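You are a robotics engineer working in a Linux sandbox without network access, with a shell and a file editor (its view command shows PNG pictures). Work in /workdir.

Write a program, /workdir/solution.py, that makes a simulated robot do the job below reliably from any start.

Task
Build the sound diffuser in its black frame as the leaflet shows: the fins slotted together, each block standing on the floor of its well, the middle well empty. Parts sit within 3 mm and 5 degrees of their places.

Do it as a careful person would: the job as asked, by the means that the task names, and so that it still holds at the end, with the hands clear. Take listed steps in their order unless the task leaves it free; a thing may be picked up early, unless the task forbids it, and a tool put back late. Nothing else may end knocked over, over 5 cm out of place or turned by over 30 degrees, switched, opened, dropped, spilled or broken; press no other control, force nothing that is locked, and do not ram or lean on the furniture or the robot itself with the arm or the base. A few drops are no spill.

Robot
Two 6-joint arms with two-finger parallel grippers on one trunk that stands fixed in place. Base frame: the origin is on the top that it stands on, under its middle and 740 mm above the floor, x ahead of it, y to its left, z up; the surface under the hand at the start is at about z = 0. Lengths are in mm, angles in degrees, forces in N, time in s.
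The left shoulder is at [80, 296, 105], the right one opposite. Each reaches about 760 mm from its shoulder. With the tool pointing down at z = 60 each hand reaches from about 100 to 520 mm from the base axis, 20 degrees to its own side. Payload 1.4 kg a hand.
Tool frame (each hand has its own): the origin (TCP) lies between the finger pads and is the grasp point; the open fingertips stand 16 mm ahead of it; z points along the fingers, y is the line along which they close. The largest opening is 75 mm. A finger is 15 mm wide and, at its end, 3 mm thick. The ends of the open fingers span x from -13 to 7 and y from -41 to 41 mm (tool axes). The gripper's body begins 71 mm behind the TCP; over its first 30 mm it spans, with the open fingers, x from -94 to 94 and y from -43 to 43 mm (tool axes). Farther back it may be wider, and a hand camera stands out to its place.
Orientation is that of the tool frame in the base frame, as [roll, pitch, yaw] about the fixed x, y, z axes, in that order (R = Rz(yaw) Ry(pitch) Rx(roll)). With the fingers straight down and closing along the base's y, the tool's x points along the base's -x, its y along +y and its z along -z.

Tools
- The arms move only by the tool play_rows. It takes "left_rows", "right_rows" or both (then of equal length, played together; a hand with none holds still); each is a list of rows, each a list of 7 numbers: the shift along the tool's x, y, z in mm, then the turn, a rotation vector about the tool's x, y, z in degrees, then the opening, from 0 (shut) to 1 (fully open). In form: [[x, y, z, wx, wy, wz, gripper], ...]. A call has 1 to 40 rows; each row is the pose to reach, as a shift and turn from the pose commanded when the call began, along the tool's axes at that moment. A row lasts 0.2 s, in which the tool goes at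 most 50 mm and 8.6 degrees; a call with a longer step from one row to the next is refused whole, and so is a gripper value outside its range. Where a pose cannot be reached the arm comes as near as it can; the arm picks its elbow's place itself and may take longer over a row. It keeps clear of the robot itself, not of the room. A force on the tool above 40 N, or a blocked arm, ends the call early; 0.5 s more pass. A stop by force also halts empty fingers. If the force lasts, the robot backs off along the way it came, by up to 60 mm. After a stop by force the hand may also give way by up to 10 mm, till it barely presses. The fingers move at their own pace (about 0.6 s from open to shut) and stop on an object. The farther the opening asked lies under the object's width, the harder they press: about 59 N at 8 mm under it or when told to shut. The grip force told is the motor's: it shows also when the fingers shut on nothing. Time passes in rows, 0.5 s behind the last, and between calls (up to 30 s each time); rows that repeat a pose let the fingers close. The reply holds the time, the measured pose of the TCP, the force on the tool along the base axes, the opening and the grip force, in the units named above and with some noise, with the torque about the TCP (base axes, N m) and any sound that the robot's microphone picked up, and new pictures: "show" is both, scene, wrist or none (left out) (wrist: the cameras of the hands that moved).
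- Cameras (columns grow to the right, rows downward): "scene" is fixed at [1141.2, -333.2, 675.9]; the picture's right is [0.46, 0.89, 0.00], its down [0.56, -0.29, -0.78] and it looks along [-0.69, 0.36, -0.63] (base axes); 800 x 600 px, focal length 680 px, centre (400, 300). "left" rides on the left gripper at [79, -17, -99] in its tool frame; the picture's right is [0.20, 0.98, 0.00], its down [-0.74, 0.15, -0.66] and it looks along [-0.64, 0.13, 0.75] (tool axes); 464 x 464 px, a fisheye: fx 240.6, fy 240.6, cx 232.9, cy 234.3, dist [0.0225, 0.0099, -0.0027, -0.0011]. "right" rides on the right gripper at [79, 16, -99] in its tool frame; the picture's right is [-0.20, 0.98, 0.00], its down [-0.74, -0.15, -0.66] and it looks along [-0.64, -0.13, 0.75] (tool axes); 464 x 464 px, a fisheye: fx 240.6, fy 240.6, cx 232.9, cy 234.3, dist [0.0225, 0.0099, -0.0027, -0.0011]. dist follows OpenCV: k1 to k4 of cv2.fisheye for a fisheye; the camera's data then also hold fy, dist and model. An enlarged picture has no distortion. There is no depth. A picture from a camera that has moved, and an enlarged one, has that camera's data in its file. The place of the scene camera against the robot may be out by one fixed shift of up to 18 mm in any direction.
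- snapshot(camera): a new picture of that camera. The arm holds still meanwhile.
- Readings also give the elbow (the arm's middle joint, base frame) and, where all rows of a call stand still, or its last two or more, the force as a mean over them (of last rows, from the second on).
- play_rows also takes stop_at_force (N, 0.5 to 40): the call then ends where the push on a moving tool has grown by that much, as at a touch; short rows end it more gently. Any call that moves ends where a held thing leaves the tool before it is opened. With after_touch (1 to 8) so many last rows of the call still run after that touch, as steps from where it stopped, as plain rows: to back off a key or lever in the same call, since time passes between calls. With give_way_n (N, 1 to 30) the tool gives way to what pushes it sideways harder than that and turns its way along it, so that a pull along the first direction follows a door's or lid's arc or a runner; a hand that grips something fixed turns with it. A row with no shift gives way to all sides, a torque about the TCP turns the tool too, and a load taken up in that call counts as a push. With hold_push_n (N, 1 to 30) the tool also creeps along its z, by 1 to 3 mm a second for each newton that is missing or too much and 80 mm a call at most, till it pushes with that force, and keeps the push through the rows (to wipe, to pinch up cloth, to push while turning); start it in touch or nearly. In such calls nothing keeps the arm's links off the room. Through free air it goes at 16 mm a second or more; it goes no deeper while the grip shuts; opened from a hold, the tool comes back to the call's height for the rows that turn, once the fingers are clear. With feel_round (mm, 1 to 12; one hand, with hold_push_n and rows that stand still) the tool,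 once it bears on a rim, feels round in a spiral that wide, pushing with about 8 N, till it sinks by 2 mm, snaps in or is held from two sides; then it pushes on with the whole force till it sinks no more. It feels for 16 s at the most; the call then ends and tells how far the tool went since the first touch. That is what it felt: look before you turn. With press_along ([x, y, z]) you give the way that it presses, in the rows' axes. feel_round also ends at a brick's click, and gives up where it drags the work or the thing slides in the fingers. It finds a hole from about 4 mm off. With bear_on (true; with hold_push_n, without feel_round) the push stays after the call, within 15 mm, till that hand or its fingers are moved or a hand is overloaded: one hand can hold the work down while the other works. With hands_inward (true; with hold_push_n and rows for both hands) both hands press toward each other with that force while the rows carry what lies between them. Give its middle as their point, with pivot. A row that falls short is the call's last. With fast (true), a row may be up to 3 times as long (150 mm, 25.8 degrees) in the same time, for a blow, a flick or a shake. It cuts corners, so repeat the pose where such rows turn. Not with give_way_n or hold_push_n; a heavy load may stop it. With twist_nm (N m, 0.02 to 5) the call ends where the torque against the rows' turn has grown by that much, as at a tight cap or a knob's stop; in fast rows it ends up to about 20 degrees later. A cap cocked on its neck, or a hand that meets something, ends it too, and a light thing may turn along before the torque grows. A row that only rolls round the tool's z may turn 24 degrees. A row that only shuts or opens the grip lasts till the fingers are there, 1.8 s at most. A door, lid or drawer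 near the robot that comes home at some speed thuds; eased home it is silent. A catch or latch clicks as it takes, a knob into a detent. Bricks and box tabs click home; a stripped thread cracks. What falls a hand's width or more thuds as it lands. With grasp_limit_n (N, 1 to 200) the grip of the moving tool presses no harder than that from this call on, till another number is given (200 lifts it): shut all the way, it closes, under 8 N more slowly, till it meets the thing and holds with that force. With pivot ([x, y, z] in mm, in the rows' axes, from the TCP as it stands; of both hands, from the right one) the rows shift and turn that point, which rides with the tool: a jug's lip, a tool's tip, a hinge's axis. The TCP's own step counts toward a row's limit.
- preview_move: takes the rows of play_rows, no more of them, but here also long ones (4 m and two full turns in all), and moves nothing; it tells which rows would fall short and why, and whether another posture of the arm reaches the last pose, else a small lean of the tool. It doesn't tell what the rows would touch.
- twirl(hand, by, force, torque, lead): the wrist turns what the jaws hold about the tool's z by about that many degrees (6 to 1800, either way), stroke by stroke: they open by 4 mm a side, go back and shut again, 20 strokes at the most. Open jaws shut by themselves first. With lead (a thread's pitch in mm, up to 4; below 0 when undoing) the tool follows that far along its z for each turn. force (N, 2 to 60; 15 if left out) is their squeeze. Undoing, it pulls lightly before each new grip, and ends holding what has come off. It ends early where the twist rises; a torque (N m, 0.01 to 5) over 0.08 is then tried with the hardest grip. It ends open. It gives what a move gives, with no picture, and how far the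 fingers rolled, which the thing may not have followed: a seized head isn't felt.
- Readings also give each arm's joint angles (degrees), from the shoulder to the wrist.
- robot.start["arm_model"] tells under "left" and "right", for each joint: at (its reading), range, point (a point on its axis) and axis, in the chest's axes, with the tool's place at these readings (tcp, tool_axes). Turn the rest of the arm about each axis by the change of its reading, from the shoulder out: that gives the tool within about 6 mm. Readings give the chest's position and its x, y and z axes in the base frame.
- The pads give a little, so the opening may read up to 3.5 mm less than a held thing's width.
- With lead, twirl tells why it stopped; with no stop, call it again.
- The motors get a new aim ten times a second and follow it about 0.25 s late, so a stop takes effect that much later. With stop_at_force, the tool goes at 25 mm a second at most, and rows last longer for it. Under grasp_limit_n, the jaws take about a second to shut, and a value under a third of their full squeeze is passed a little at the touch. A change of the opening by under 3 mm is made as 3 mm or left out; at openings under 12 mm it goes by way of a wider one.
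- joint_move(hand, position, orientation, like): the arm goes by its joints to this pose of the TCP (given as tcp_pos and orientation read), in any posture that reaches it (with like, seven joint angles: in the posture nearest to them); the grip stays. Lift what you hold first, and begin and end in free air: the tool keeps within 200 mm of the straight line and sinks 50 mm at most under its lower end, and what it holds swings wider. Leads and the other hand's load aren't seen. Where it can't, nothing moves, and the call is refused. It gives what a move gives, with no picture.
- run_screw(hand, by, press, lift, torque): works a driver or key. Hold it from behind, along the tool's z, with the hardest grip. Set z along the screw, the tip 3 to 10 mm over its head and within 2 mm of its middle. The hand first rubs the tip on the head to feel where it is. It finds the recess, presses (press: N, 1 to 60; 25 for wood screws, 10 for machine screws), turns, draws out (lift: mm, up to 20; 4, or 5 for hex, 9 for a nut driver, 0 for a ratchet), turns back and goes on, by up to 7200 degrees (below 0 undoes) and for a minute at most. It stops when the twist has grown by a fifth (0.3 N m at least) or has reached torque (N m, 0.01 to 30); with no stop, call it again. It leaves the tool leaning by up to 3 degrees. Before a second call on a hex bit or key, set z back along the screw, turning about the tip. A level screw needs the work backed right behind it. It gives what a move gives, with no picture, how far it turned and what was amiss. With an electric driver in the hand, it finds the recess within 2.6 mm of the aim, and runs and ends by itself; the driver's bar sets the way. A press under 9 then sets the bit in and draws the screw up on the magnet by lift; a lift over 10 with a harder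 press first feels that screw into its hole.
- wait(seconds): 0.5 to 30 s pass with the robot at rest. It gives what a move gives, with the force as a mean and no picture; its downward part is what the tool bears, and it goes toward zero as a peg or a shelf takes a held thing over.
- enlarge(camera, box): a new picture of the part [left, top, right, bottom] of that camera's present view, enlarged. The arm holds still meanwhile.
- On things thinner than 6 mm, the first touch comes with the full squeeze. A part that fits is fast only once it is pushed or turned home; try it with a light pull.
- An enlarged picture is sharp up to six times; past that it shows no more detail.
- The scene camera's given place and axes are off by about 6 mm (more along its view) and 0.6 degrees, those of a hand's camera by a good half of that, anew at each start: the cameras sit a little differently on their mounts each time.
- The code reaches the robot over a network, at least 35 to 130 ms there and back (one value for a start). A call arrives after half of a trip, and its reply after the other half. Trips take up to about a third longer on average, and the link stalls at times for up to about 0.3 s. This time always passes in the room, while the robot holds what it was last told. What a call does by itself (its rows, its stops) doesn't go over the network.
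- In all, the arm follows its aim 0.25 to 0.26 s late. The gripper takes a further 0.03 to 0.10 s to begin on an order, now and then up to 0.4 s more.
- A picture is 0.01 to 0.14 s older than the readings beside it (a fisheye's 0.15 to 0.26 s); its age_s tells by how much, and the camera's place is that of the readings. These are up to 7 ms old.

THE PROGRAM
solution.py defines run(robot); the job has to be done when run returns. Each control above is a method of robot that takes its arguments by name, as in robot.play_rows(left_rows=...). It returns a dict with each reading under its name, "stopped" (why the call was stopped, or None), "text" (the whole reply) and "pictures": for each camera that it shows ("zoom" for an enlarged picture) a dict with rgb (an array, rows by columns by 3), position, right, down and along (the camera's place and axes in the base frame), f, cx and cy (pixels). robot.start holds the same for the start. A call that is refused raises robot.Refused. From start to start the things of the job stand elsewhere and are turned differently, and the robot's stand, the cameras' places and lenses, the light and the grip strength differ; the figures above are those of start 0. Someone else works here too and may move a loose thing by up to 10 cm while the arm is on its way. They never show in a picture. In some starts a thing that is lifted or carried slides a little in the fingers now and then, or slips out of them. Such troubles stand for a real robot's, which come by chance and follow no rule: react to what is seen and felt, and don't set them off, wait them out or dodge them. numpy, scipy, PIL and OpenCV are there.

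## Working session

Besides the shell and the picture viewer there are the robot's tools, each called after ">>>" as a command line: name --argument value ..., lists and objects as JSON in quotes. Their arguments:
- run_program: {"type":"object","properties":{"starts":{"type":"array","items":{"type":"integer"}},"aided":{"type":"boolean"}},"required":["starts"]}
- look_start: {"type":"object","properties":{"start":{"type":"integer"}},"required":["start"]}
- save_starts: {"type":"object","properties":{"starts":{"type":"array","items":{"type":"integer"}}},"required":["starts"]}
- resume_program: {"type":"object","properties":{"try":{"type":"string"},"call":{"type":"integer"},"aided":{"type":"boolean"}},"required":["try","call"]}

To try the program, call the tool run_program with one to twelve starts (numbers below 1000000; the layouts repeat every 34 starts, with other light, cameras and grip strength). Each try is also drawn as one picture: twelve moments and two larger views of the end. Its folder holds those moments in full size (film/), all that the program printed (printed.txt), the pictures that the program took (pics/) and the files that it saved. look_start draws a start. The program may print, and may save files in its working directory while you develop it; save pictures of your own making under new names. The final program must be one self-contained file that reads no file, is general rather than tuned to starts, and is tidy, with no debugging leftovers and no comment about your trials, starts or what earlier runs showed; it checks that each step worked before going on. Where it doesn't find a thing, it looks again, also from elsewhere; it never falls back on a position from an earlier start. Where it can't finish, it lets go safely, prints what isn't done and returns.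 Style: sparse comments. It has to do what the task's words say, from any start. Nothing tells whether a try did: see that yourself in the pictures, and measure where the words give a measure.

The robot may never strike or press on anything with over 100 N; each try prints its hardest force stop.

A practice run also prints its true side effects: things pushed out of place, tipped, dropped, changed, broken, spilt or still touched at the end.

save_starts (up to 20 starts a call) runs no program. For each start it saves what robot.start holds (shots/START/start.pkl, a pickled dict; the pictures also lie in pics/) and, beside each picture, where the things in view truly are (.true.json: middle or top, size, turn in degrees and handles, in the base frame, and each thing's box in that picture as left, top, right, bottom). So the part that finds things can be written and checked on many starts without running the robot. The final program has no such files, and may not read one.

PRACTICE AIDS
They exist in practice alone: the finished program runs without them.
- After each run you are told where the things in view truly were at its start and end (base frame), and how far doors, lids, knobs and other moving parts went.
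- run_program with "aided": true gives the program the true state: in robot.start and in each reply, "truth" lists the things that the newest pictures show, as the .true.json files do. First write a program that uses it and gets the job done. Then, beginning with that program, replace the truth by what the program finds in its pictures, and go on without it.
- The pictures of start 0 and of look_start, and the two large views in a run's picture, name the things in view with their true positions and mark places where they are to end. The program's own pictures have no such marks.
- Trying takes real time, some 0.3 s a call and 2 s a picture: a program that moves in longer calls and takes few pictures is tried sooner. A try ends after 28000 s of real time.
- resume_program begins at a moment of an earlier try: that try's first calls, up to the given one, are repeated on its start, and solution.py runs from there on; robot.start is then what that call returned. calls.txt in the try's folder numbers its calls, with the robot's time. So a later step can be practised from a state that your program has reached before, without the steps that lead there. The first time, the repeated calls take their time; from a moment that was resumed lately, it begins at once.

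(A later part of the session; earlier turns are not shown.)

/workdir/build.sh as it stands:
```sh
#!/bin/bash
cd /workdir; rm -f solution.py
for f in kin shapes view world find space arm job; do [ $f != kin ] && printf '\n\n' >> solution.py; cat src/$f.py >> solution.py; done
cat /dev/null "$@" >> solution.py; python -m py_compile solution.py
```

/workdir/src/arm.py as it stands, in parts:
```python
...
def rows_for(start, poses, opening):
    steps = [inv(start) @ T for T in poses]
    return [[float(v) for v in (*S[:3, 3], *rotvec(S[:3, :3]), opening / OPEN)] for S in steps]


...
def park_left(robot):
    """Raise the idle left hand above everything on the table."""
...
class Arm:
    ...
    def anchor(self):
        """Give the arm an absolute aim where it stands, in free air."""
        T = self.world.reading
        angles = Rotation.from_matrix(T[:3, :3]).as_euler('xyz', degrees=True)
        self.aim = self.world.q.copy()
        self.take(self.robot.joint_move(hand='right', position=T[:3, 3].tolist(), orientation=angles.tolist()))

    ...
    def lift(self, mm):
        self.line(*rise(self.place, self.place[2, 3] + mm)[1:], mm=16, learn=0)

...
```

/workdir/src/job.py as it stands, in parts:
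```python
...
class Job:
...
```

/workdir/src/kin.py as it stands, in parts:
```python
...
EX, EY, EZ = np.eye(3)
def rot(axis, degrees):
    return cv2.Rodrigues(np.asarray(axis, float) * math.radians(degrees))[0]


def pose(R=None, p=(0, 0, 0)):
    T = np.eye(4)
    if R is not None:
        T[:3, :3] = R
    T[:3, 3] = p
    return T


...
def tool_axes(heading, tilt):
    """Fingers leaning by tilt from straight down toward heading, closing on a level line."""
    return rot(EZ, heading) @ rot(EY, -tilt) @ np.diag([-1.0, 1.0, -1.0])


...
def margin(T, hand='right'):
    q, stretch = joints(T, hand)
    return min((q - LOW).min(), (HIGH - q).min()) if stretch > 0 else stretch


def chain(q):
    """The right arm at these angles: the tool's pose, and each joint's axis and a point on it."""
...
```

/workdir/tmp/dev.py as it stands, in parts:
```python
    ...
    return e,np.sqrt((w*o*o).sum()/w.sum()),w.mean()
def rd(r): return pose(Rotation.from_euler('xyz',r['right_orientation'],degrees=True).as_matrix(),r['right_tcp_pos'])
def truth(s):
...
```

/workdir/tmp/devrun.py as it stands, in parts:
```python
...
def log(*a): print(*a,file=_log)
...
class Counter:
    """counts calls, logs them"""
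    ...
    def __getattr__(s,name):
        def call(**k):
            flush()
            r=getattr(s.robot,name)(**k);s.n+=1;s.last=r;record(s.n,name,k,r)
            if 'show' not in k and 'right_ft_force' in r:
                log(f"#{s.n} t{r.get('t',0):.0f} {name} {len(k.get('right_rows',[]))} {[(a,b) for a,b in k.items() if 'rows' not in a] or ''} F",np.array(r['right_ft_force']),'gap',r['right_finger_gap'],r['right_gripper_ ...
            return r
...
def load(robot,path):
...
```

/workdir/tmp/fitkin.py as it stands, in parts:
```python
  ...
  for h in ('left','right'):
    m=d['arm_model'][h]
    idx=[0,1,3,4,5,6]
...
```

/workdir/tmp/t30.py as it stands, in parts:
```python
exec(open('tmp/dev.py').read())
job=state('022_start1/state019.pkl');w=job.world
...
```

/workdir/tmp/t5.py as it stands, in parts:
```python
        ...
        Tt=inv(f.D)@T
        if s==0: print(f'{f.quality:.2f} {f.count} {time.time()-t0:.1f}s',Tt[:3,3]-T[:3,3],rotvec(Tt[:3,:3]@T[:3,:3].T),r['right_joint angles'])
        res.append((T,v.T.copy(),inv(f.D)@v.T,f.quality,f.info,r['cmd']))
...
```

>>> run_program --starts '[1,2,3,4]'

```text
start 1: the program ran to its end; ended at 60 s after 33 calls; force stops 0; side effects: none; picture: runs/023_start1/film.png
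truly, at the start (base frame, mm): diffuser frame middle [513.0, -19.0, 18.0], turned -5.0 degrees; long fin middle [760.0, 37.0, 22.0], turned 0.0 degrees; long fin middle [760.0, 75.0, 22.0], turned 0.0 degrees; short fin middle [760.0, -115.0, 22.0], turned 0.0 degrees; short fin middle [760.0, -77.0, 22.0], turned 0.0 degrees; short fin middle [760.0, -39.0, 22.0], turned 0.0 degrees; short fin middle [760.0, -1.0, 22.0], turned 0.0 degrees; maple diffuser block middle [310.0, -174.0, 25.0], turned 34.0 degrees; maple diffuser block middle [245.0, -181.0, 25.0], turned 0.0 degrees; maple diffuser block middle [173.0, -186.0, 25.0], turned 22.0 degrees; maple diffuser block middle [324.0, -103.0, 25.0], turned 17.0 degrees; bamboo diffuser block middle [273.0, -44.0, 34.0], turned -5.0 degrees; bamboo diffuser block middle [270.0, 88.0, 34.0], turned -35.0 degrees; bamboo diffuser block middle [123.0, -122.0, 34.0], turned -20.0 degrees; padauk diffuser block middle [338.0, 21.0, 43.0], turned -2.0 degrees; padauk diffuser block middle [280.0, 20.0, 43.0], turned -1.0 degrees
truly, at the end (base frame, mm): diffuser frame middle [476.0, -217.0, 18.0], turned -11.0 degrees; long fin middle [760.0, 37.0, 22.0], turned 0.0 degrees; long fin middle [760.0, 75.0, 22.0], turned 0.0 degrees; short fin middle [760.0, -115.0, 22.0], turned 0.0 degrees; short fin middle [760.0, -77.0, 22.0], turned 0.0 degrees; short fin middle [760.0, -39.0, 22.0], turned 0.0 degrees; short fin middle [760.0, -1.0, 22.0], turned 0.0 degrees; maple diffuser block middle [310.0, -174.0, 25.0], turned 34.0 degrees; maple diffuser block middle [245.0, -181.0, 25.0], turned 0.0 degrees; maple diffuser block middle [173.0, -186.0, 25.0], turned 22.0 degrees; maple diffuser block middle [324.0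, -103.0, 25.0], turned 17.0 degrees; bamboo diffuser block middle [273.0, -44.0, 34.0], turned -5.0 degrees; bamboo diffuser block middle [270.0, 88.0, 34.0], turned -35.0 degrees; bamboo diffuser block middle [123.0, -122.0, 34.0], turned -20.0 degrees; padauk diffuser block middle [338.0, 21.0, 43.0], turned -2.0 degrees; padauk diffuser block middle [280.0, 20.0, 43.0], turned -1.0 degrees

start 2: the program ran to its end; ended at 67 s after 34 calls; force stops 0; side effects: none; picture: runs/023_start2/film.png
truly, at the start (base frame, mm): diffuser frame middle [499.0, -57.0, 18.0], turned -24.0 degrees; long fin middle [760.0, 37.0, 22.0], turned 0.0 degrees; long fin middle [760.0, 75.0, 22.0], turned 0.0 degrees; short fin middle [760.0, -115.0, 22.0], turned 0.0 degrees; short fin middle [760.0, -77.0, 22.0], turned 0.0 degrees; short fin middle [760.0, -39.0, 22.0], turned 0.0 degrees; short fin middle [760.0, -1.0, 22.0], turned 0.0 degrees; maple diffuser block middle [386.0, -212.0, 25.0], turned 22.0 degrees; maple diffuser block middle [267.0, -203.0, 25.0], turned -11.0 degrees; maple diffuser block middle [220.0, -137.0, 25.0], turned -14.0 degrees; maple diffuser block middle [329.0, -20.0, 25.0], turned 14.0 degrees; bamboo diffuser block middle [270.0, -52.0, 34.0], turned 0.0 degrees; bamboo diffuser block middle [184.0, -17.0, 34.0], turned 18.0 degrees; bamboo diffuser block middle [127.0, -152.0, 34.0], turned -20.0 degrees; padauk diffuser block middle [319.0, 42.0, 43.0], turned 7.0 degrees; padauk diffuser block middle [253.0, 28.0, 43.0], turned 4.0 degrees
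truly, at the end (base frame, mm): diffuser frame middle [499.0, -57.0, 18.0], turned -24.0 degrees; long fin middle [760.0, 37.0, 22.0], turned 0.0 degrees; long fin middle [760.0, 75.0, 22.0], turned 0.0 degrees; short fin middle [760.0, -115.0, 22.0], turned 0.0 degrees; short fin middle [760.0, -77.0, 22.0], turned 0.0 degrees; short fin middle [760.0, -39.0, 22.0], turned 0.0 degrees; short fin middle [760.0, -1.0, 22.0], turned 0.0 degrees; maple diffuser block middle [246.0, -383.0, 25.0], turned -22.0 degrees; maple diffuser block middle [267.0, -203.0, 25.0], turned -11.0 degrees; maple diffuser block middle [220.0, -137.0, 25.0], turned -14.0 degrees; maple diffuser block middle [329.0, -20.0, 25.0], turned 14.0 degrees; bamboo diffuser block middle [270.0, -52.0, 34.0], turned 0.0 degrees; bamboo diffuser block middle [184.0, -17.0, 34.0], turned 18.0 degrees; bamboo diffuser block middle [127.0, -152.0, 34.0], turned -20.0 degrees; padauk diffuser block middle [319.0, 42.0, 43.0], turned 7.0 degrees; padauk diffuser block middle [253.0, 28.0, 43.0], turned 4.0 degrees

  File "solution.py", line 1351, in main
    job=Job(Counter(robot));park_left(job.arm.robot);job.survey();job.make_room();job.move_frame()
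                                                                                  ~~~~~~~~~~~~~~^^
  File "solution.py", line 1089, in move_frame
    raise Trouble("the fingers missed the frame's wall")
<run_path>.Trouble: the fingers missed the frame's wall

start 3: the program ran to its end; ended at 46 s after 23 calls; force stops 0; side effects: none; picture: runs/023_start3/film.png
truly, at the start (base frame, mm): diffuser frame middle [515.0, -78.0, 18.0], turned -8.0 degrees; long fin middle [760.0, 37.0, 22.0], turned 0.0 degrees; long fin middle [760.0, 75.0, 22.0], turned 0.0 degrees; short fin middle [760.0, -115.0, 22.0], turned 0.0 degrees; short fin middle [760.0, -77.0, 22.0], turned 0.0 degrees; short fin middle [760.0, -39.0, 22.0], turned 0.0 degrees; short fin middle [760.0, -1.0, 22.0], turned 0.0 degrees; maple diffuser block middle [345.0, -199.0, 25.0], turned 19.0 degrees; maple diffuser block middle [262.0, -204.0, 25.0], turned 14.0 degrees; maple diffuser block middle [331.0, -140.0, 25.0], turned -1.0 degrees; maple diffuser block middle [350.0, -75.0, 25.0], turned 10.0 degrees; bamboo diffuser block middle [268.0, -27.0, 34.0], turned -3.0 degrees; bamboo diffuser block middle [210.0, -44.0, 34.0], turned 0.0 degrees; bamboo diffuser block middle [106.0, -127.0, 34.0], turned 29.0 degrees; padauk diffuser block middle [327.0, 48.0, 43.0], turned -7.0 degrees; padauk diffuser block middle [259.0, 54.0, 43.0], turned -10.0 degrees
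truly, at the end (base frame, mm): diffuser frame middle [515.0, -78.0, 18.0], turned -8.0 degrees; long fin middle [760.0, 37.0, 22.0], turned 0.0 degrees; long fin middle [760.0, 75.0, 22.0], turned 0.0 degrees; short fin middle [760.0, -115.0, 22.0], turned 0.0 degrees; short fin middle [760.0, -77.0, 22.0], turned 0.0 degrees; short fin middle [760.0, -39.0, 22.0], turned 0.0 degrees; short fin middle [760.0, -1.0, 22.0], turned 0.0 degrees; maple diffuser block middle [254.0, -332.0, 25.0], turned -10.0 degrees; maple diffuser block middle [262.0, -204.0, 25.0], turned 14.0 degrees; maple diffuser block middle [331.0, -140.0, 25.0], turned -1.0 degrees; maple diffuser block middle [350.0, -75.0, 25.0], turned 10.0 degrees; bamboo diffuser block middle [268.0, -27.0, 34.0], turned -3.0 degrees; bamboo diffuser block middle [210.0, -44.0, 34.0], turned 0.0 degrees; bamboo diffuser block middle [106.0, -127.0, 34.0], turned 29.0 degrees; padauk diffuser block middle [327.0, 48.0, 43.0], turned -7.0 degrees; padauk diffuser block middle [259.0, 54.0, 43.0], turned -10.0 degrees
~~~~~~^^^^^^^^^^
  File "solution.py", line 1071, in set_aside
    target = target @ self.take_block(block, target, [np.eye(4), planar(0, 0, 0, 25)])
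                      ~~~~~~~~~~~~~~~^^^^^^^^^^^^^^^^^^^^^^^^^^^^^^^^^^^^^^^^^^^^^^^^^
  File "solution.py", line 1030, in take_block
    raise Trouble(f'the fingers missed a {block.kind} block')
<run_path>.Trouble: the fingers missed a walnut block

start 4: the program ran to its end; ended at 49 s after 23 calls; force stops 0; side effects: none; picture: runs/023_start4/film.png
truly, at the start (base frame, mm): diffuser frame middle [490.0, -86.0, 18.0], turned 8.0 degrees; long fin middle [760.0, 37.0, 22.0], turned 0.0 degrees; long fin middle [760.0, 75.0, 22.0], turned 0.0 degrees; short fin middle [760.0, -115.0, 22.0], turned 0.0 degrees; short fin middle [760.0, -77.0, 22.0], turned 0.0 degrees; short fin middle [760.0, -39.0, 22.0], turned 0.0 degrees; short fin middle [760.0, -1.0, 22.0], turned 0.0 degrees; maple diffuser block middle [330.0, -97.0, 25.0], turned 4.0 degrees; maple diffuser block middle [247.0, -199.0, 25.0], turned 0.0 degrees; maple diffuser block middle [180.0, -110.0, 25.0], turned 36.0 degrees; maple diffuser block middle [315.0, -156.0, 25.0], turned 10.0 degrees; bamboo diffuser block middle [270.0, -53.0, 34.0], turned 13.0 degrees; bamboo diffuser block middle [193.0, -23.0, 34.0], turned -33.0 degrees; bamboo diffuser block middle [104.0, -90.0, 34.0], turned 14.0 degrees; padauk diffuser block middle [385.0, 40.0, 43.0], turned 4.0 degrees; padauk diffuser block middle [265.0, 30.0, 43.0], turned -31.0 degrees
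truly, at the end (base frame, mm): diffuser frame middle [490.0, -86.0, 18.0], turned 8.0 degrees; long fin middle [760.0, 37.0, 22.0], turned 0.0 degrees; long fin middle [760.0, 75.0, 22.0], turned 0.0 degrees; short fin middle [760.0, -77.0, 22.0], turned 0.0 degrees; short fin middle [760.0, -39.0, 22.0], turned 0.0 degrees; short fin middle [760.0, -1.0, 22.0], turned 0.0 degrees; maple diffuser block middle [330.0, -97.0, 25.0], turned 4.0 degrees; maple diffuser block middle [247.0, -199.0, 25.0], turned 0.0 degrees; maple diffuser block middle [180.0, -110.0, 25.0], turned 36.0 degrees; maple diffuser block middle [315.0, -156.0, 25.0], turned 10.0 degrees; bamboo diffuser block middle [270.0, -53.0, 34.0], turned 13.0 degrees; bamboo diffuser block middle [193.0, -23.0, 34.0], turned -33.0 degrees; bamboo diffuser block middle [104.0, -90.0, 34.0], turned 14.0 degrees; padauk diffuser block middle [208.0, -347.0, 43.0], turned -30.0 degrees; padauk diffuser block middle [265.0, 30.0, 43.0], turned -31.0 degrees; padauk diffuser block middle [187.0, 56.0, 43.0], turned 7.0 degrees

  File "solution.py", line 1351, in main
    job=Job(Counter(robot));park_left(job.arm.robot);job.survey();job.make_room();job.move_frame()
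                                                                                  ~~~~~~~~~~~~~~^^
  File "solution.py", line 1089, in move_frame
    raise Trouble("the fingers missed the frame's wall")
<run_path>.Trouble: the fingers missed the frame's wall
```

```bash
cd /workdir; for s in 2 4; do echo "--- $s"; cut -c1-150 runs/023_start$s/log.txt | grep -v "^ *File\|^    [a-z~^]\|^  *~" | awk '/=== survey/{f=1} f||/frame|rack|hand/' | grep -v "^real\|Trace" | tail -48 | head -60; done
```

```text
--- 2
#10 t25 play_rows 19  F [ 2.   0.  -0.1] gap 58.1 0.0 
#11 look at [ 382.53 -205.86   93.6 ]
     fit maple q0.73 n72 [ 3.11 -0.93 -0.98] [ 0.24 -0.55 -0.21]
     fit maple q0.72 n72 [ 3.2  -0.84 -1.23] [ 0.32 -0.35 -0.23]
#12 t28 play_rows 6  F [-2.  -0.5  1.1] gap 58.1 0.0 
     line to [ 382.42 -206.41   53.8 ] miss [-0.03  0.58 -0.39] [ 0.03  0.16 -0.15]
#13 t29 play_rows 1  F [1.  0.3 2.8] gap 35.2 56.0 
#14 t30 play_rows 2  F [-1.   0.1 -2.4] gap 35.2 55.7 
     line to [ 382.02 -206.27   76.79] miss [-0.82 -0.66 -1.51] [-0.17  0.17  0.04]
#15 t32 play_rows 9  F [ 4.8 -1.9  1.5] gap 35.2 55.3 
#16 look at [ 243.81 -356.79   75.31]
     fit maple q0.56 n66 [ 1.41 -0.61 -0.52] [-0.17 -0.23  0.2 ]
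     fit maple q0.57 n65 [ 1.24 -0.73 -0.39] [-0.25 -0.21  0.12]
#17 t35 play_rows 5  F [1.3 0.7 6.4] gap 35.2 56.4 
     line to [ 245.93 -358.64   50.29] miss [-0.9   0.14  1.95] [ 0.38  0.83 -0.12]
#18 t36 play_rows 1  F [ 0.9 -0.7  0.7] gap 52.1 0.1 
#19 t37 play_rows 3  F [-0.3  0.9 -3.8] gap 52.1 0.0 
     line to [ 245.04 -358.43   87.63] miss [-0.21  0.24  0.85] [-0.06 -0.23 -0.17]
=== aside maple [ 384.55 -204.85] [ 248.43 -359.47]
#20 t44 play_rows 24  F [-8.1 -9.1 -5. ] gap 58.1 0.2 
#21 look at [393.97 107.32 140.33]
     fit walnut q0.75 n101 [-3.43 -1.21  1.12] [0.16 0.68 0.08]
     fit walnut q0.75 n102 [-3.42 -1.26  1.25] [0.23 0.63 0.04]
#22 t47 play_rows 6  F [4.2 6.1 2.5] gap 58.1 0.1 
     line to [395.   107.21  98.86] miss [-1.01 -0.33 -3.27] [-0.54  0.29  0.24]
#23 t48 play_rows 1  F [3.3 4.1 1. ] gap 35.4 56.4 
#24 t49 play_rows 2  F [-7.2 -6.5 -4.9] gap 35.4 55.9 
     line to [393.82 106.36 120.39] miss [-1.86 -2.11 -0.12] [-0.3   0.28 -0.01]
#25 t55 play_rows 24  F [2.3 0.8 1.8] gap 35.4 56.0 
#26 look at [ 188.1  -284.77  139.39]
     fit walnut q0.84 n98 [-0.37 -0.75  1.01] [-0.31  0.16  0.66]
     fit walnut q0.84 n98 [-0.4  -0.75  1.03] [-0.31  0.15  0.67]
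#27 t57 play_rows 8  F [0.8 1.4 2.1] gap 35.4 55.8 
     line to [ 183.15 -285.56   92.36] miss [ 5.23  0.55 44.86] [-0.34 -0.34  0.9 ]
#28 t58 play_rows 1  F [ 1.7 -1.2  2.1] gap 51.5 0.1 
#29 t59 play_rows 4  F [ 0.  -0.3 -2. ] gap 51.5 0.0 
     line to [ 188.1  -284.83  172.84] miss [ 8.64  0.95 45.98] [-0.02 -0.15  0.08]
=== aside walnut [396.98 113.07] [ 196.   -284.61]
#30 t61 play_rows 18  F [-1.9 -0.9 -4. ] gap 32.6 0.1 
#31 look at [ 260.33 -259.34  279.46]
     fit frame q0.54 n202 [ 3.92 -0.83  1.39] [ 0.13 -0.25 -0.12]
     fit frame q0.55 n203 [ 4.38 -0.5   0.81] [ 0.2  -0.03  0.22]
#32 t63 play_rows 40  F [-1.3  0.9 -2.2] gap 32.6 0.1 
#33 t66 play_rows 13  F [ 0.8 -0.8 -0.9] gap 32.6 0.1 
     line to [ 468.41 -106.89   39.8 ] miss [-169.29 -104.73  167.76] [ -0.47 -10.82  21.03]
#34 t67 play_rows 1  F [2.2 0.8 1.9] gap 0.0 37.5 
<run_path>.Trouble: the fingers missed the frame's wall

--- 4
     fit hand q0.47 n102 [ 2.15 -2.34  2.28] [-0.08 -0.07  0.01]
#3 t6 joint_move 0 [('hand', 'right'), ('position', [395.8, -293.4, 208.4]), ('orientation', [179.1, 16.80000000000001, 179.8])] F [-0.1  0.6  0.1] ga
     fit hand q0.47 n102 [-0.02 -0.02  0.  ] [ 0.01 -0.02 -0.01]
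     fit frame q0.63 n197 [  4.99   0.8  -15.55] [0.4  2.41 1.54]
     fit rack q0.43 n193 [5.11 5.89 1.26] [-0.11 -0.34  6.92]
     fit hand q0.34 n102 [0.01 0.02 0.02] [-0.    0.02 -0.01]
     fit frame q0.57 n138 [-5.4   1.39 -0.09] [ 0.24  0.3  -0.05]
     fit frame q0.58 n136 [-5.92  2.3   2.12] [ 0.01 -0.14 -0.11]
     fit rack q0.54 n78 [0.19 0.75 3.85] [ 0.26 -0.28 -0.06]
     fit hand q0.37 n102 [ 0.02  0.01 -0.01] [ 0.01 -0.01 -0.01]
     fit frame q0.33 n262 [ 0.17  1.38 -2.7 ] [ 0.13  0.2  -0.02]
     fit frame q0.52 n267 [-0.52  6.94 -2.46] [0.06 0.34 0.1 ]
     fit rack q0.48 n272 [2.37 4.2  0.07] [0.24 0.04 0.08]
     fit rack q0.51 n307 [ 0.18  0.05 -0.1 ] [0.02 0.03 0.02]
=== survey [('short', 4), ('maple', 4), ('walnut', 4), ('bamboo', 3), ('padauk', 3), ('long', 2), ('frame', 1), ('rack', 1)] [-0.32  0.37 -2.12  1.32 
=== saved 9 survey
#10 t25 play_rows 17  F [-4.  -5.5 -3. ] gap 58.0 0.0 
#11 look at [386.95  36.33 124.84]
     fit padauk q0.79 n88 [-2.27 -0.11 -1.09] [ 0.16 -0.3   0.02]
     fit padauk q0.79 n88 [-2.4  -0.06 -0.81] [ 0.18 -0.44  0.03]
#12 t28 play_rows 6  F [3.1 2.5 1.6] gap 58.0 0.0 
     line to [386.98  38.4   88.09] miss [-0.25 -0.41 -1.93] [-0.53  0.38  0.2 ]
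#13 t29 play_rows 1  F [2.2 1.6 0.1] gap 35.5 53.8 
#14 t30 play_rows 2  F [-6.8 -8.7 -5.2] gap 35.5 54.0 
     line to [386.62  37.9  111.37] miss [-0.8  -0.86 -2.64] [-0.37  0.28  0.08]
#15 t36 play_rows 25  F [2.9 1.2 2.6] gap 35.5 53.7 
#16 look at [ 213.33 -357.35  111.98]
     fit padauk q0.72 n88 [0.78 1.22 2.21] [ 0.5  -1.   -0.89]
     fit padauk q0.72 n88 [0.73 1.25 2.33] [ 0.45 -1.06 -0.84]
#17 t38 play_rows 5  F [-0.6 -1.1  0.9] gap 35.5 54.1 
     line to [ 216.27 -358.75   82.3 ] miss [-3.89  1.09 17.43] [ 0.38  0.25 -0.42]
#18 t39 play_rows 1  F [-0.2 -0.9  2. ] gap 52.5 0.0 
#19 t40 play_rows 3  F [-1.9  1.2 -4.6] gap 52.5 0.1 
     line to [ 212.29 -357.62  134.64] miss [-2.44  1.23 18.29] [ 0.02 -0.13  0.01]
=== aside padauk [392.46  39.4 ] [ 215.65 -358.34]
#20 t44 play_rows 17  F [-7.4 -3.3 -3.5] gap 32.5 0.1 
#21 look at [ 499.59 -157.59  109.93]
     fit frame q0.58 n399 [-0.78 -1.22 -1.92] [-0.36  0.08 -0.2 ]
     fit frame q0.58 n399 [-0.82 -1.23 -1.92] [-0.35  0.06 -0.21]
#22 t48 play_rows 10  F [8.9 2.8 1.1] gap 32.5 0.1 
     line to [ 499.27 -154.74   39.8 ] miss [ 0.11  1.02 20.65] [ 0.33 -0.43 -0.15]
#23 t49 play_rows 1  F [ 1.9 -0.4 -0.5] gap 0.0 36.6 
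<run_path>.Trouble: the fingers missed the frame's wall
```

```bash
cd /workdir && cat >> tmp/dev.py <<'E'
def replies(run):
    out=[]
    with open(f'/workdir/runs/{run}/replies.pkl','rb') as f:
        while True:
            try: n,name,k,r=pickle.load(f)
            except EOFError: return out
            for p in r['pictures'].values(): p['rgb']=cv2.imdecode(p['rgb'],1)
            out.append((n,name,k,r))
E
cat > tmp/t31.py <<'E'
exec(open('tmp/dev.py').read())
for run,ns in (('023_start2',(25,27,29,32)),('023_start4',(17,))):
    for n,name,k,r in replies(run):
        if n in ns: print(n,[x for x in r if x not in ('text',) and 'left' not in x] if n==27 else '',r['text'].split('left_')[0][:500], '...',r['text'].split('chest axes')[-1][60:], r['right_joint angles'],r['right_tcp_pos'],r['right_orientation'])
E
python tmp/t31.py;  cut -c1-150 runs/023_start3/log.txt | grep -A22 "=== aside" | head -12
```

```text
25  t: 54.7
 ...  [6.5, -50.6, 0.0, 132.0, 69.3, 91.3, -0.1] [188.2, -289.3, 137.5] [-178.6, 29.3, -173.4]
27 ['stopped', 't', 'right_tcp_pos', 'right_orientation', 'right_ft_force', 'right_ft_torque', 'right_finger_gap', 'right_gripper_force', 'right_joint angles', 'right_elbow', 'right hand out of reach, approached as far as the arm can', "right joints allow a turn about the tool's z of", 'chest position', 'chest axes', 'pictures'] t: 57.0
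 ...  [6.2, -50.3, 0.0, 132.4, 69.1, 91.3, -0.1] [188.2, -289.8, 134.8] [-178.7, 28.8, -173.7]
29  t: 59.4
 ...  [6.2, -40.2, 0.0, 110.2, 80.9, 91.2, -0.2] [197.4, -288.6, 215.5] [-178.7, 29.1, -173.6]
32  t: 62.7
 ...  [10.3, -18.5, 0.0, 84.4, 87.3, 92.7, 7.6] [262.2, -265.6, 275.9] [178.8, 26.9, -178.2]
17  t: 37.9
 ...  [-19.9, -33.3, 0.0, 134.7, 59.8, 90.3, 1.6] [213.1, -355.0, 94.1] [179.8, 18.8, 158.5]
=== aside maple [ 339.66 -206.97] [ 245.08 -337.48]
#20 t44 play_rows 21  F [-2.3 -4.  -1.3] gap 58.0 0.3 
#21 look at [376.99  54.17 177.52]
     fit walnut q0.70 n77 [3.35 0.84 3.66] [ 0.05 -0.34 -0.22]
     fit walnut q0.71 n77 [4.06 0.69 2.75] [-0.12 -0.21 -0.3 ]
#22 t45 play_rows 11  F [-2.2 -3.3 -1.6] gap 58.0 0.0 
     line to [394.05  49.91  99.09] miss [-18.71   3.52  84.35] [ 2.19 -1.85  9.21]
#23 t46 play_rows 1  F [-1.  -2.  -0.9] gap 0.0 45.0 
Traceback (most recent call last):
  File "solution.py", line 1323, in run
    try: main(robot)
         ~~~~^^^^^^^
```

```bash
cd /workdir && cat > tmp/t31.py <<'E'
exec(open('tmp/dev.py').read())
for run in ('023_start2','023_start3','023_start4'):
    for n,name,k,r in replies(run):
        ex=[l for l in r['text'].split('\n') if not l.startswith(('t:','left_','right_','chest')) and l.strip()]
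        if ex and 'show' not in k and n: print(run,n,len(k.get('right_rows',[])),[l[:330] for l in ex],r['right_joint angles'],r['right_tcp_pos'])
print(replies('023_start2')[0][3]['arm_model']['right'])
E
python tmp/t31.py
```

```text
023_start2 1 0 ["left joints allow a turn about the tool's z of: [120.0, -120.0]"] [0.5, 26.1, 0.0, 73.6, 81.6, 89.2, 0.7] [398.2, -294.0, 120.9]
023_start2 2 6 ["right joints allow a turn about the tool's z of: [120.0, -120.0]"] [0.6, 11.3, 0.0, 71.7, 80.0, 89.3, 0.7] [396.0, -293.3, 210.4]
023_start2 4 15 ["right joints allow a turn about the tool's z of: [40.0, -210.0]"] [-1.2, -9.1, 0.0, 88.3, 79.5, 61.6, 73.5] [331.2, -189.7, 279.5]
023_start2 6 7 ["right joints allow a turn about the tool's z of: [10.0, -40.0]"] [31.0, 2.7, 0.0, 68.0, 81.1, 71.7, 97.1] [313.3, -38.8, 317.0]
023_start2 8 9 ["right joints allow a turn about the tool's z of: [30.0, -210.0]"] [11.8, 21.7, 0.0, 67.1, 52.5, 68.4, 85.8] [520.1, -99.7, 247.5]
023_start2 10 19 ["right joints allow a turn about the tool's z of: [130.0, -110.0]"] [16.0, 15.2, 0.0, 94.0, 61.7, 90.0, -6.2] [383.6, -212.5, 91.7]
023_start2 12 6 ["right joints allow a turn about the tool's z of: [130.0, -110.0]"] [15.8, 16.5, 0.0, 101.8, 52.2, 90.2, -6.2] [384.6, -213.8, 50.6]
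023_start2 13 1 ["right joints allow a turn about the tool's z of: [130.0, -110.0]"] [15.8, 16.8, 0.0, 101.8, 52.2, 90.3, -6.3] [384.1, -214.0, 49.0]
023_start2 14 2 ["right joints allow a turn about the tool's z of: [130.0, -110.0]"] [15.9, 15.7, 0.0, 97.6, 57.7, 90.4, -6.3] [383.5, -214.2, 72.7]
023_start2 15 9 ["right joints allow a turn about the tool's z of: [130.0, -130.0]"] [-17.6, -14.8, 0.0, 128.4, 58.0, 91.5, -0.1] [242.2, -362.3, 73.0]
023_start2 17 5 ["right joints allow a turn about the tool's z of: [130.0, -130.0]"] [-18.3, -12.8, 0.0, 132.5, 52.6, 90.9, -0.2] [242.4, -363.7, 49.7]
023_start2 18 1 ["right joints allow a turn about the tool's z of: [130.0, -130.0]"] [-18.2, -12.9, 0.0, 132.4, 52.6, 91.0, -0.2] [242.5, -363.4, 50.1]
023_start2 19 3 ["right joints allow a turn about the tool's z of: [130.0, -130.0]"] [-18.2, -14.8, 0.0, 125.4, 61.2, 91.0, -0.1] [243.1, -363.2, 86.2]
023_start2 20 24 ["right joints allow a turn about the tool's z of: [140.0, -90.0]"] [48.0, 49.5, 0.0, 32.4, 71.5, 78.0, -24.2] [399.8, 102.5, 137.6]
023_start2 22 6 ["right joints allow a turn about the tool's z of: [140.0, -90.0]"] [47.7, 44.4, 0.0, 51.4, 58.0, 77.8, -24.4] [400.4, 99.8, 95.1]
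023_start2 23 1 ["right joints allow a turn about the tool's z of: [140.0, -90.0]"] [47.7, 44.2, 0.0, 51.8, 57.8, 77.7, -24.4] [400.1, 99.4, 94.9]
023_start2 24 2 ["right joints allow a turn about the tool's z of: [140.0, -90.0]"] [47.6, 45.9, 0.0, 43.1, 65.3, 77.7, -24.4] [398.2, 97.3, 119.5]
023_start2 25 24 ["right hand out of reach, approached as far as the arm can: row 23 (row 23: the arm would meet the robot's body; short by 5.0 mm and 1.0 degrees)", "right joints allow a turn about the tool's z of: [120.0, 0.0]"] [6.5, -50.6, 0.0, 132.0, 69.3, 91.3, -0.1] [188.2, -289.3, 137.5]
023_start2 27 8 ["right hand out of reach, approached as far as the arm can: row 4 (row 4: the arm would meet the robot's body; short by 5.0 mm and 0.0 degrees)", "right joints allow a turn about the tool's z of: [120.0, 0.0]"] [6.2, -50.3, 0.0, 132.4, 69.1, 91.3, -0.1] [188.2, -289.8, 134.8]
023_start2 28 1 ["right joints allow a turn about the tool's z of: [120.0, 0.0]"] [6.6, -50.6, 0.0, 132.4, 69.1, 91.4, 0.0] [187.9, -289.2, 135.4]
023_start2 29 4 ["right joints allow a turn about the tool's z of: [100.0, -100.0]"] [6.2, -40.2, 0.0, 110.2, 80.9, 91.2, -0.2] [197.4, -288.6, 215.5]
023_start2 30 18 ['right hand out of reach, approached as far as the arm can: row 5 (row 5: joint 4 at its end (1 is at the shoulder); short by 19.0 mm and 2.0 degrees)', "right joints allow a turn about the tool's z of: [120.0, -110.0]"] [10.5, -18.5, 0.0, 84.5, 87.3, 92.7, 7.6] [261.8, -264.5, 275.4]
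023_start2 32 40 ['right hand out of reach, approached as far as the arm can: row 1 (row 1: joint 4 at its end (1 is at the shoulder); short by 46.0 mm and 3.0 degrees)', "right joints allow a turn about the tool's z of: [120.0, -110.0]"] [10.3, -18.5, 0.0, 84.4, 87.3, 92.7, 7.6] [262.2, -265.6, 275.9]
023_start2 33 13 ["right joints allow a turn about the tool's z of: [100.0, -150.0]"] [20.1, -9.8, 0.0, 95.0, 75.6, 97.4, 22.4] [301.1, -217.0, 204.3]
023_start2 34 1 ["right joints allow a turn about the tool's z of: [100.0, -150.0]"] [19.9, -9.8, 0.0, 95.3, 75.4, 97.3, 22.3] [301.5, -217.8, 203.3]
023_start3 1 0 ["left joints allow a turn about the tool's z of: [120.0, -130.0]"] [0.6, 26.0, 0.0, 73.6, 81.4, 89.2, 0.5] [398.9, -293.8, 120.8]
023_start3 2 6 ["right joints allow a turn about the tool's z of: [120.0, -120.0]"] [0.6, 11.3, 0.0, 72.0, 79.6, 89.3, 0.5] [396.6, -293.8, 209.4]
023_start3 4 15 ["right joints allow a turn about the tool's z of: [40.0, -210.0]"] [-1.3, -8.9, 0.0, 88.2, 80.3, 61.4, 73.6] [329.6, -189.8, 278.8]
023_start3 6 7 ["right joints allow a turn about the tool's z of: [10.0, -70.0]"] [31.5, 0.0, 0.0, 71.0, 78.2, 70.0, 98.0] [305.4, -34.8, 323.7]
023_start3 8 9 ["right joints allow a turn about the tool's z of: [30.0, -210.0]"] [13.6, 22.1, 0.0, 66.2, 50.0, 67.5, 85.4] [521.8, -81.4, 257.4]
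023_start3 10 18 ["right joints allow a turn about the tool's z of: [120.0, -120.0]"] [19.0, -4.5, 0.0, 116.7, 45.6, 90.1, -0.3] [343.0, -203.3, 92.3]
023_start3 12 6 ["right joints allow a turn about the tool's z of: [120.0, -120.0]"] [20.1, -2.3, 0.0, 123.7, 36.5, 90.4, -0.9] [341.5, -198.8, 53.2]
023_start3 13 1 ["right joints allow a turn about the tool's z of: [120.0, -120.0]"] [20.2, -2.3, 0.0, 123.7, 36.6, 90.4, -1.1] [341.3, -198.9, 52.9]
023_start3 14 2 ["right joints allow a turn about the tool's z of: [120.0, -120.0]"] [20.0, -4.0, 0.0, 119.3, 42.8, 90.4, -1.1] [340.1, -200.1, 78.6]
023_start3 15 10 ["right hand out of reach, approached as far as the arm can: row 9 (row 9: the arm would meet the robot's body; short by 17.0 mm and 4.0 degrees)", "right joints allow a turn about the tool's z of: [130.0, 0.0]"] [-13.2, -31.3, 0.0, 136.3, 52.9, 90.3, -0.9] [239.6, -343.5, 86.2]
023_start3 17 9 ["right hand out of reach, approached as far as the arm can: row 6 (row 6: the arm would meet the robot's body; short by 5.0 mm and 1.0 degrees)", "right joints allow a turn about the tool's z of: [130.0, 0.0]"] [-10.0, -29.4, 0.0, 138.2, 48.9, 90.4, -1.0] [248.9, -335.2, 73.6]
023_start3 18 1 ["right joints allow a turn about the tool's z of: [130.0, 0.0]"] [-10.1, -29.3, 0.0, 138.2, 48.9, 90.3, -1.0] [248.9, -335.4, 73.5]
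023_start3 19 4 ["right joints allow a turn about the tool's z of: [130.0, -130.0]"] [-10.2, -22.7, 0.0, 121.1, 58.3, 90.6, -0.7] [280.1, -342.1, 134.0]
023_start3 20 21 ['right hand out of reach, approached as far as the arm can: row 20 (row 20: joint 4 at its end (1 is at the shoulder); short by 29.0 mm and 1.0 degrees)', "right joints allow a turn about the tool's z of: [90.0, -10.0]"] [50.0, 48.7, 0.0, 22.7, 86.3, 98.8, 25.1] [377.4, 68.2, 175.9]
023_start3 22 11 ['right hand out of reach, approached as far as the arm can: row 1 (row 1: joint 4 at its end (1 is at the shoulder); short by 33.0 mm and 5.0 degrees)', "right joints allow a turn about the tool's z of: [90.0, -10.0]"] [50.0, 49.1, 0.0, 19.6, 87.8, 98.7, 24.0] [377.3, 67.4, 185.6]
023_start3 23 1 ["right joints allow a turn about the tool's z of: [90.0, -10.0]"] [50.1, 49.2, 0.0, 19.5, 87.8, 98.7, 24.0] [377.5, 67.6, 185.7]
023_start4 1 0 ["left joints allow a turn about the tool's z of: [120.0, -130.0]"] [0.6, 26.1, 0.0, 73.6, 81.4, 89.3, 0.8] [399.0, -294.0, 120.6]
023_start4 2 7 ["right joints allow a turn about the tool's z of: [120.0, -120.0]"] [0.7, 11.3, 0.0, 72.2, 79.7, 89.3, 0.9] [395.8, -293.4, 208.4]
023_start4 4 15 ["right joints allow a turn about the tool's z of: [40.0, -210.0]"] [-1.4, -9.0, 0.0, 88.2, 79.9, 61.5, 73.3] [330.3, -190.5, 279.2]
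023_start4 6 7 ["right joints allow a turn about the tool's z of: [10.0, -50.0]"] [31.0, 2.5, 0.0, 68.3, 80.8, 70.3, 98.4] [311.6, -35.6, 318.8]
023_start4 8 9 ["right joints allow a turn about the tool's z of: [30.0, -210.0]"] [12.9, 21.3, 0.0, 67.3, 51.2, 67.3, 87.9] [518.5, -87.9, 255.1]
023_start4 10 17 ["right joints allow a turn about the tool's z of: [70.0, -170.0]"] [47.6, 42.2, 0.0, 45.7, 77.6, 103.9, 44.9] [384.8, 40.7, 126.4]
023_start4 12 6 ["right joints allow a turn about the tool's z of: [70.0, -170.0]"] [48.0, 39.2, 0.0, 60.0, 65.9, 104.1, 44.8] [382.7, 42.4, 86.4]
023_start4 13 1 ["right joints allow a turn about the tool's z of: [70.0, -170.0]"] [48.0, 38.8, 0.0, 60.8, 65.3, 104.1, 44.8] [382.6, 42.3, 86.6]
023_start4 14 2 ["right joints allow a turn about the tool's z of: [70.0, -170.0]"] [47.9, 40.3, 0.0, 53.1, 72.1, 104.1, 44.7] [382.3, 41.6, 109.1]
023_start4 15 25 ["right joints allow a turn about the tool's z of: [130.0, -130.0]"] [-20.1, -34.2, 0.0, 132.6, 61.5, 90.1, 1.7] [214.3, -355.4, 106.1]
023_start4 17 5 ["right hand out of reach, approached as far as the arm can: row 3 (row 3: the arm would meet the robot's body; short by 8.0 mm and 1.0 degrees)", "right joints allow a turn about the tool's z of: [130.0, 0.0]"] [-19.9, -33.3, 0.0, 134.7, 59.8, 90.3, 1.6] [213.1, -355.0, 94.1]
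023_start4 18 1 ["right joints allow a turn about the tool's z of: [120.0, 0.0]"] [-19.9, -33.3, 0.0, 134.8, 59.7, 90.3, 1.6] [213.0, -355.0, 94.0]
023_start4 19 3 ["right joints allow a turn about the tool's z of: [130.0, -140.0]"] [-20.0, -32.1, 0.0, 122.0, 71.2, 90.3, 1.6] [211.2, -354.8, 147.4]
023_start4 20 17 ["right joints allow a turn about the tool's z of: [100.0, -130.0]"] [18.1, 48.6, 0.0, 37.7, 82.4, 91.7, 12.5] [499.0, -151.8, 110.9]
023_start4 22 10 ["right joints allow a turn about the tool's z of: [100.0, -130.0]"] [18.4, 45.4, 0.0, 55.2, 68.4, 92.0, 12.6] [498.8, -149.9, 60.1]
023_start4 23 1 ["right joints allow a turn about the tool's z of: [100.0, -130.0]"] [18.4, 45.4, 0.0, 55.2, 68.4, 92.0, 12.6] [498.7, -150.0, 59.9]
{'at': [0.5, 26.12, 0.0, 73.57, 81.63, 89.26, 0.74], 'range': [[-148.0, 173.0], [-88.0, 118.0], [0.0, 0.0], [2.0, 175.0], [-88.0, 88.0], [2.0, 178.0], [-118.0, 118.0]], 'point': [[60.0, -300.0, -40.9], [80.0, -299.8, 0.0], [80.0, -299.8, 0.0], [196.2, -298.8, 237.1], [447.8, -296.6, 255.0], [485.6, -296.3, 180.1], [445.3, -296.2, 145.7]], 'axis': [[0.0, 0.0, 1.0], [-0.0088, 1.0, 0.0], [0.0, 0.0, 0.0], [-0.0088, 1.0, 0.0], [-0.0088, 1.0, 0.0], [-0.9997, -0.0088, 0.0231], [-0.0232, 0.0128, -0.9997]], 'slides': [False, False, False, False, False, False, False], 'tcp': [398.3, -294.3, 15.8], 'tool_axes': [[-0.9997, 0.0041, 0.0233], [0.0044, 0.9999, 0.0127], [-0.0232, 0.0128, -0.9997]]}
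```

```bash
cd /workdir && cat > tmp/exp11.py <<'E'
import re
def main(robot):
    job=Job(Counter(robot));park_left(job.arm.robot);arm=job.arm;arm.lift(80);arm.anchor();out=[]
    start=chain(arm.aim)[0]
    for az in (0,45,80):
      for z in (40,90,150,230):
        for tilt in (-10,5,20,35):
            for roll in (0,-50,50,95):
                if az and (roll in(50,95) and tilt!=5): continue
                P=[pose(tool_axes(az,tilt)@rot(EZ,roll),(60+r*math.cos(math.radians(az)),-300+r*math.sin(math.radians(az)),z)) for r in range(300,100,-6)]
                P=[T for T in P if margin(T)>0]
                if len(P)<3: continue
                try: r=robot.preview_move(right_rows=rows_for(start,P,75))
                except robot.Refused as e: log('refused',e);continue
                out.append((az,z,tilt,roll,P,r['text']))
    pickle.dump(out,open('prev.pkl','wb'))
E
./build.sh tmp/devrun.py tmp/exp11.py
```

```text
(no output)
```

>>> run_program --starts '[1]'

```text
start 1: the program ran to its end; ended at 12 s after 119 calls; force stops 0; side effects: none; picture: runs/024_start1/film.png
truly, at the start (base frame, mm): diffuser frame middle [513.0, -19.0, 18.0], turned -5.0 degrees; long fin middle [760.0, 37.0, 22.0], turned 0.0 degrees; long fin middle [760.0, 75.0, 22.0], turned 0.0 degrees; short fin middle [760.0, -115.0, 22.0], turned 0.0 degrees; short fin middle [760.0, -77.0, 22.0], turned 0.0 degrees; short fin middle [760.0, -39.0, 22.0], turned 0.0 degrees; short fin middle [760.0, -1.0, 22.0], turned 0.0 degrees; maple diffuser block middle [310.0, -174.0, 25.0], turned 34.0 degrees; maple diffuser block middle [245.0, -181.0, 25.0], turned 0.0 degrees; maple diffuser block middle [173.0, -186.0, 25.0], turned 22.0 degrees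; maple diffuser block middle [324.0, -103.0, 25.0], turned 17.0 degrees; bamboo diffuser block middle [273.0, -44.0, 34.0], turned -5.0 degrees; bamboo diffuser block middle [270.0, 88.0, 34.0], turned -35.0 degrees; bamboo diffuser block middle [123.0, -122.0, 34.0], turned -20.0 degrees; padauk diffuser block middle [338.0, 21.0, 43.0], turned -2.0 degrees; padauk diffuser block middle [280.0, 20.0, 43.0], turned -1.0 degrees
truly, at the end (base frame, mm): diffuser frame middle [513.0, -19.0, 18.0], turned -5.0 degrees; long fin middle [760.0, 37.0, 22.0], turned 0.0 degrees; long fin middle [760.0, 75.0, 22.0], turned 0.0 degrees; short fin middle [760.0, -115.0, 22.0], turned 0.0 degrees; short fin middle [760.0, -77.0, 22.0], turned 0.0 degrees; short fin middle [760.0, -39.0, 22.0], turned 0.0 degrees; short fin middle [760.0, -1.0, 22.0], turned 0.0 degrees; maple diffuser block middle [310.0, -174.0, 25.0], turned 34.0 degrees; maple diffuser block middle [245.0, -181.0, 25.0], turned 0.0 degrees; maple diffuser block middle [173.0, -186.0, 25.0], turned 22.0 degrees; maple diffuser block middle [324.0, -103.0, 25.0], turned 17.0 degrees; bamboo diffuser block middle [273.0, -44.0, 34.0], turned -5.0 degrees; bamboo diffuser block middle [270.0, 88.0, 34.0], turned -35.0 degrees; bamboo diffuser block middle [123.0, -122.0, 34.0], turned -20.0 degrees; padauk diffuser block middle [338.0, 21.0, 43.0], turned -2.0 degrees; padauk diffuser block middle [280.0, 20.0, 43.0], turned -1.0 degrees
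```

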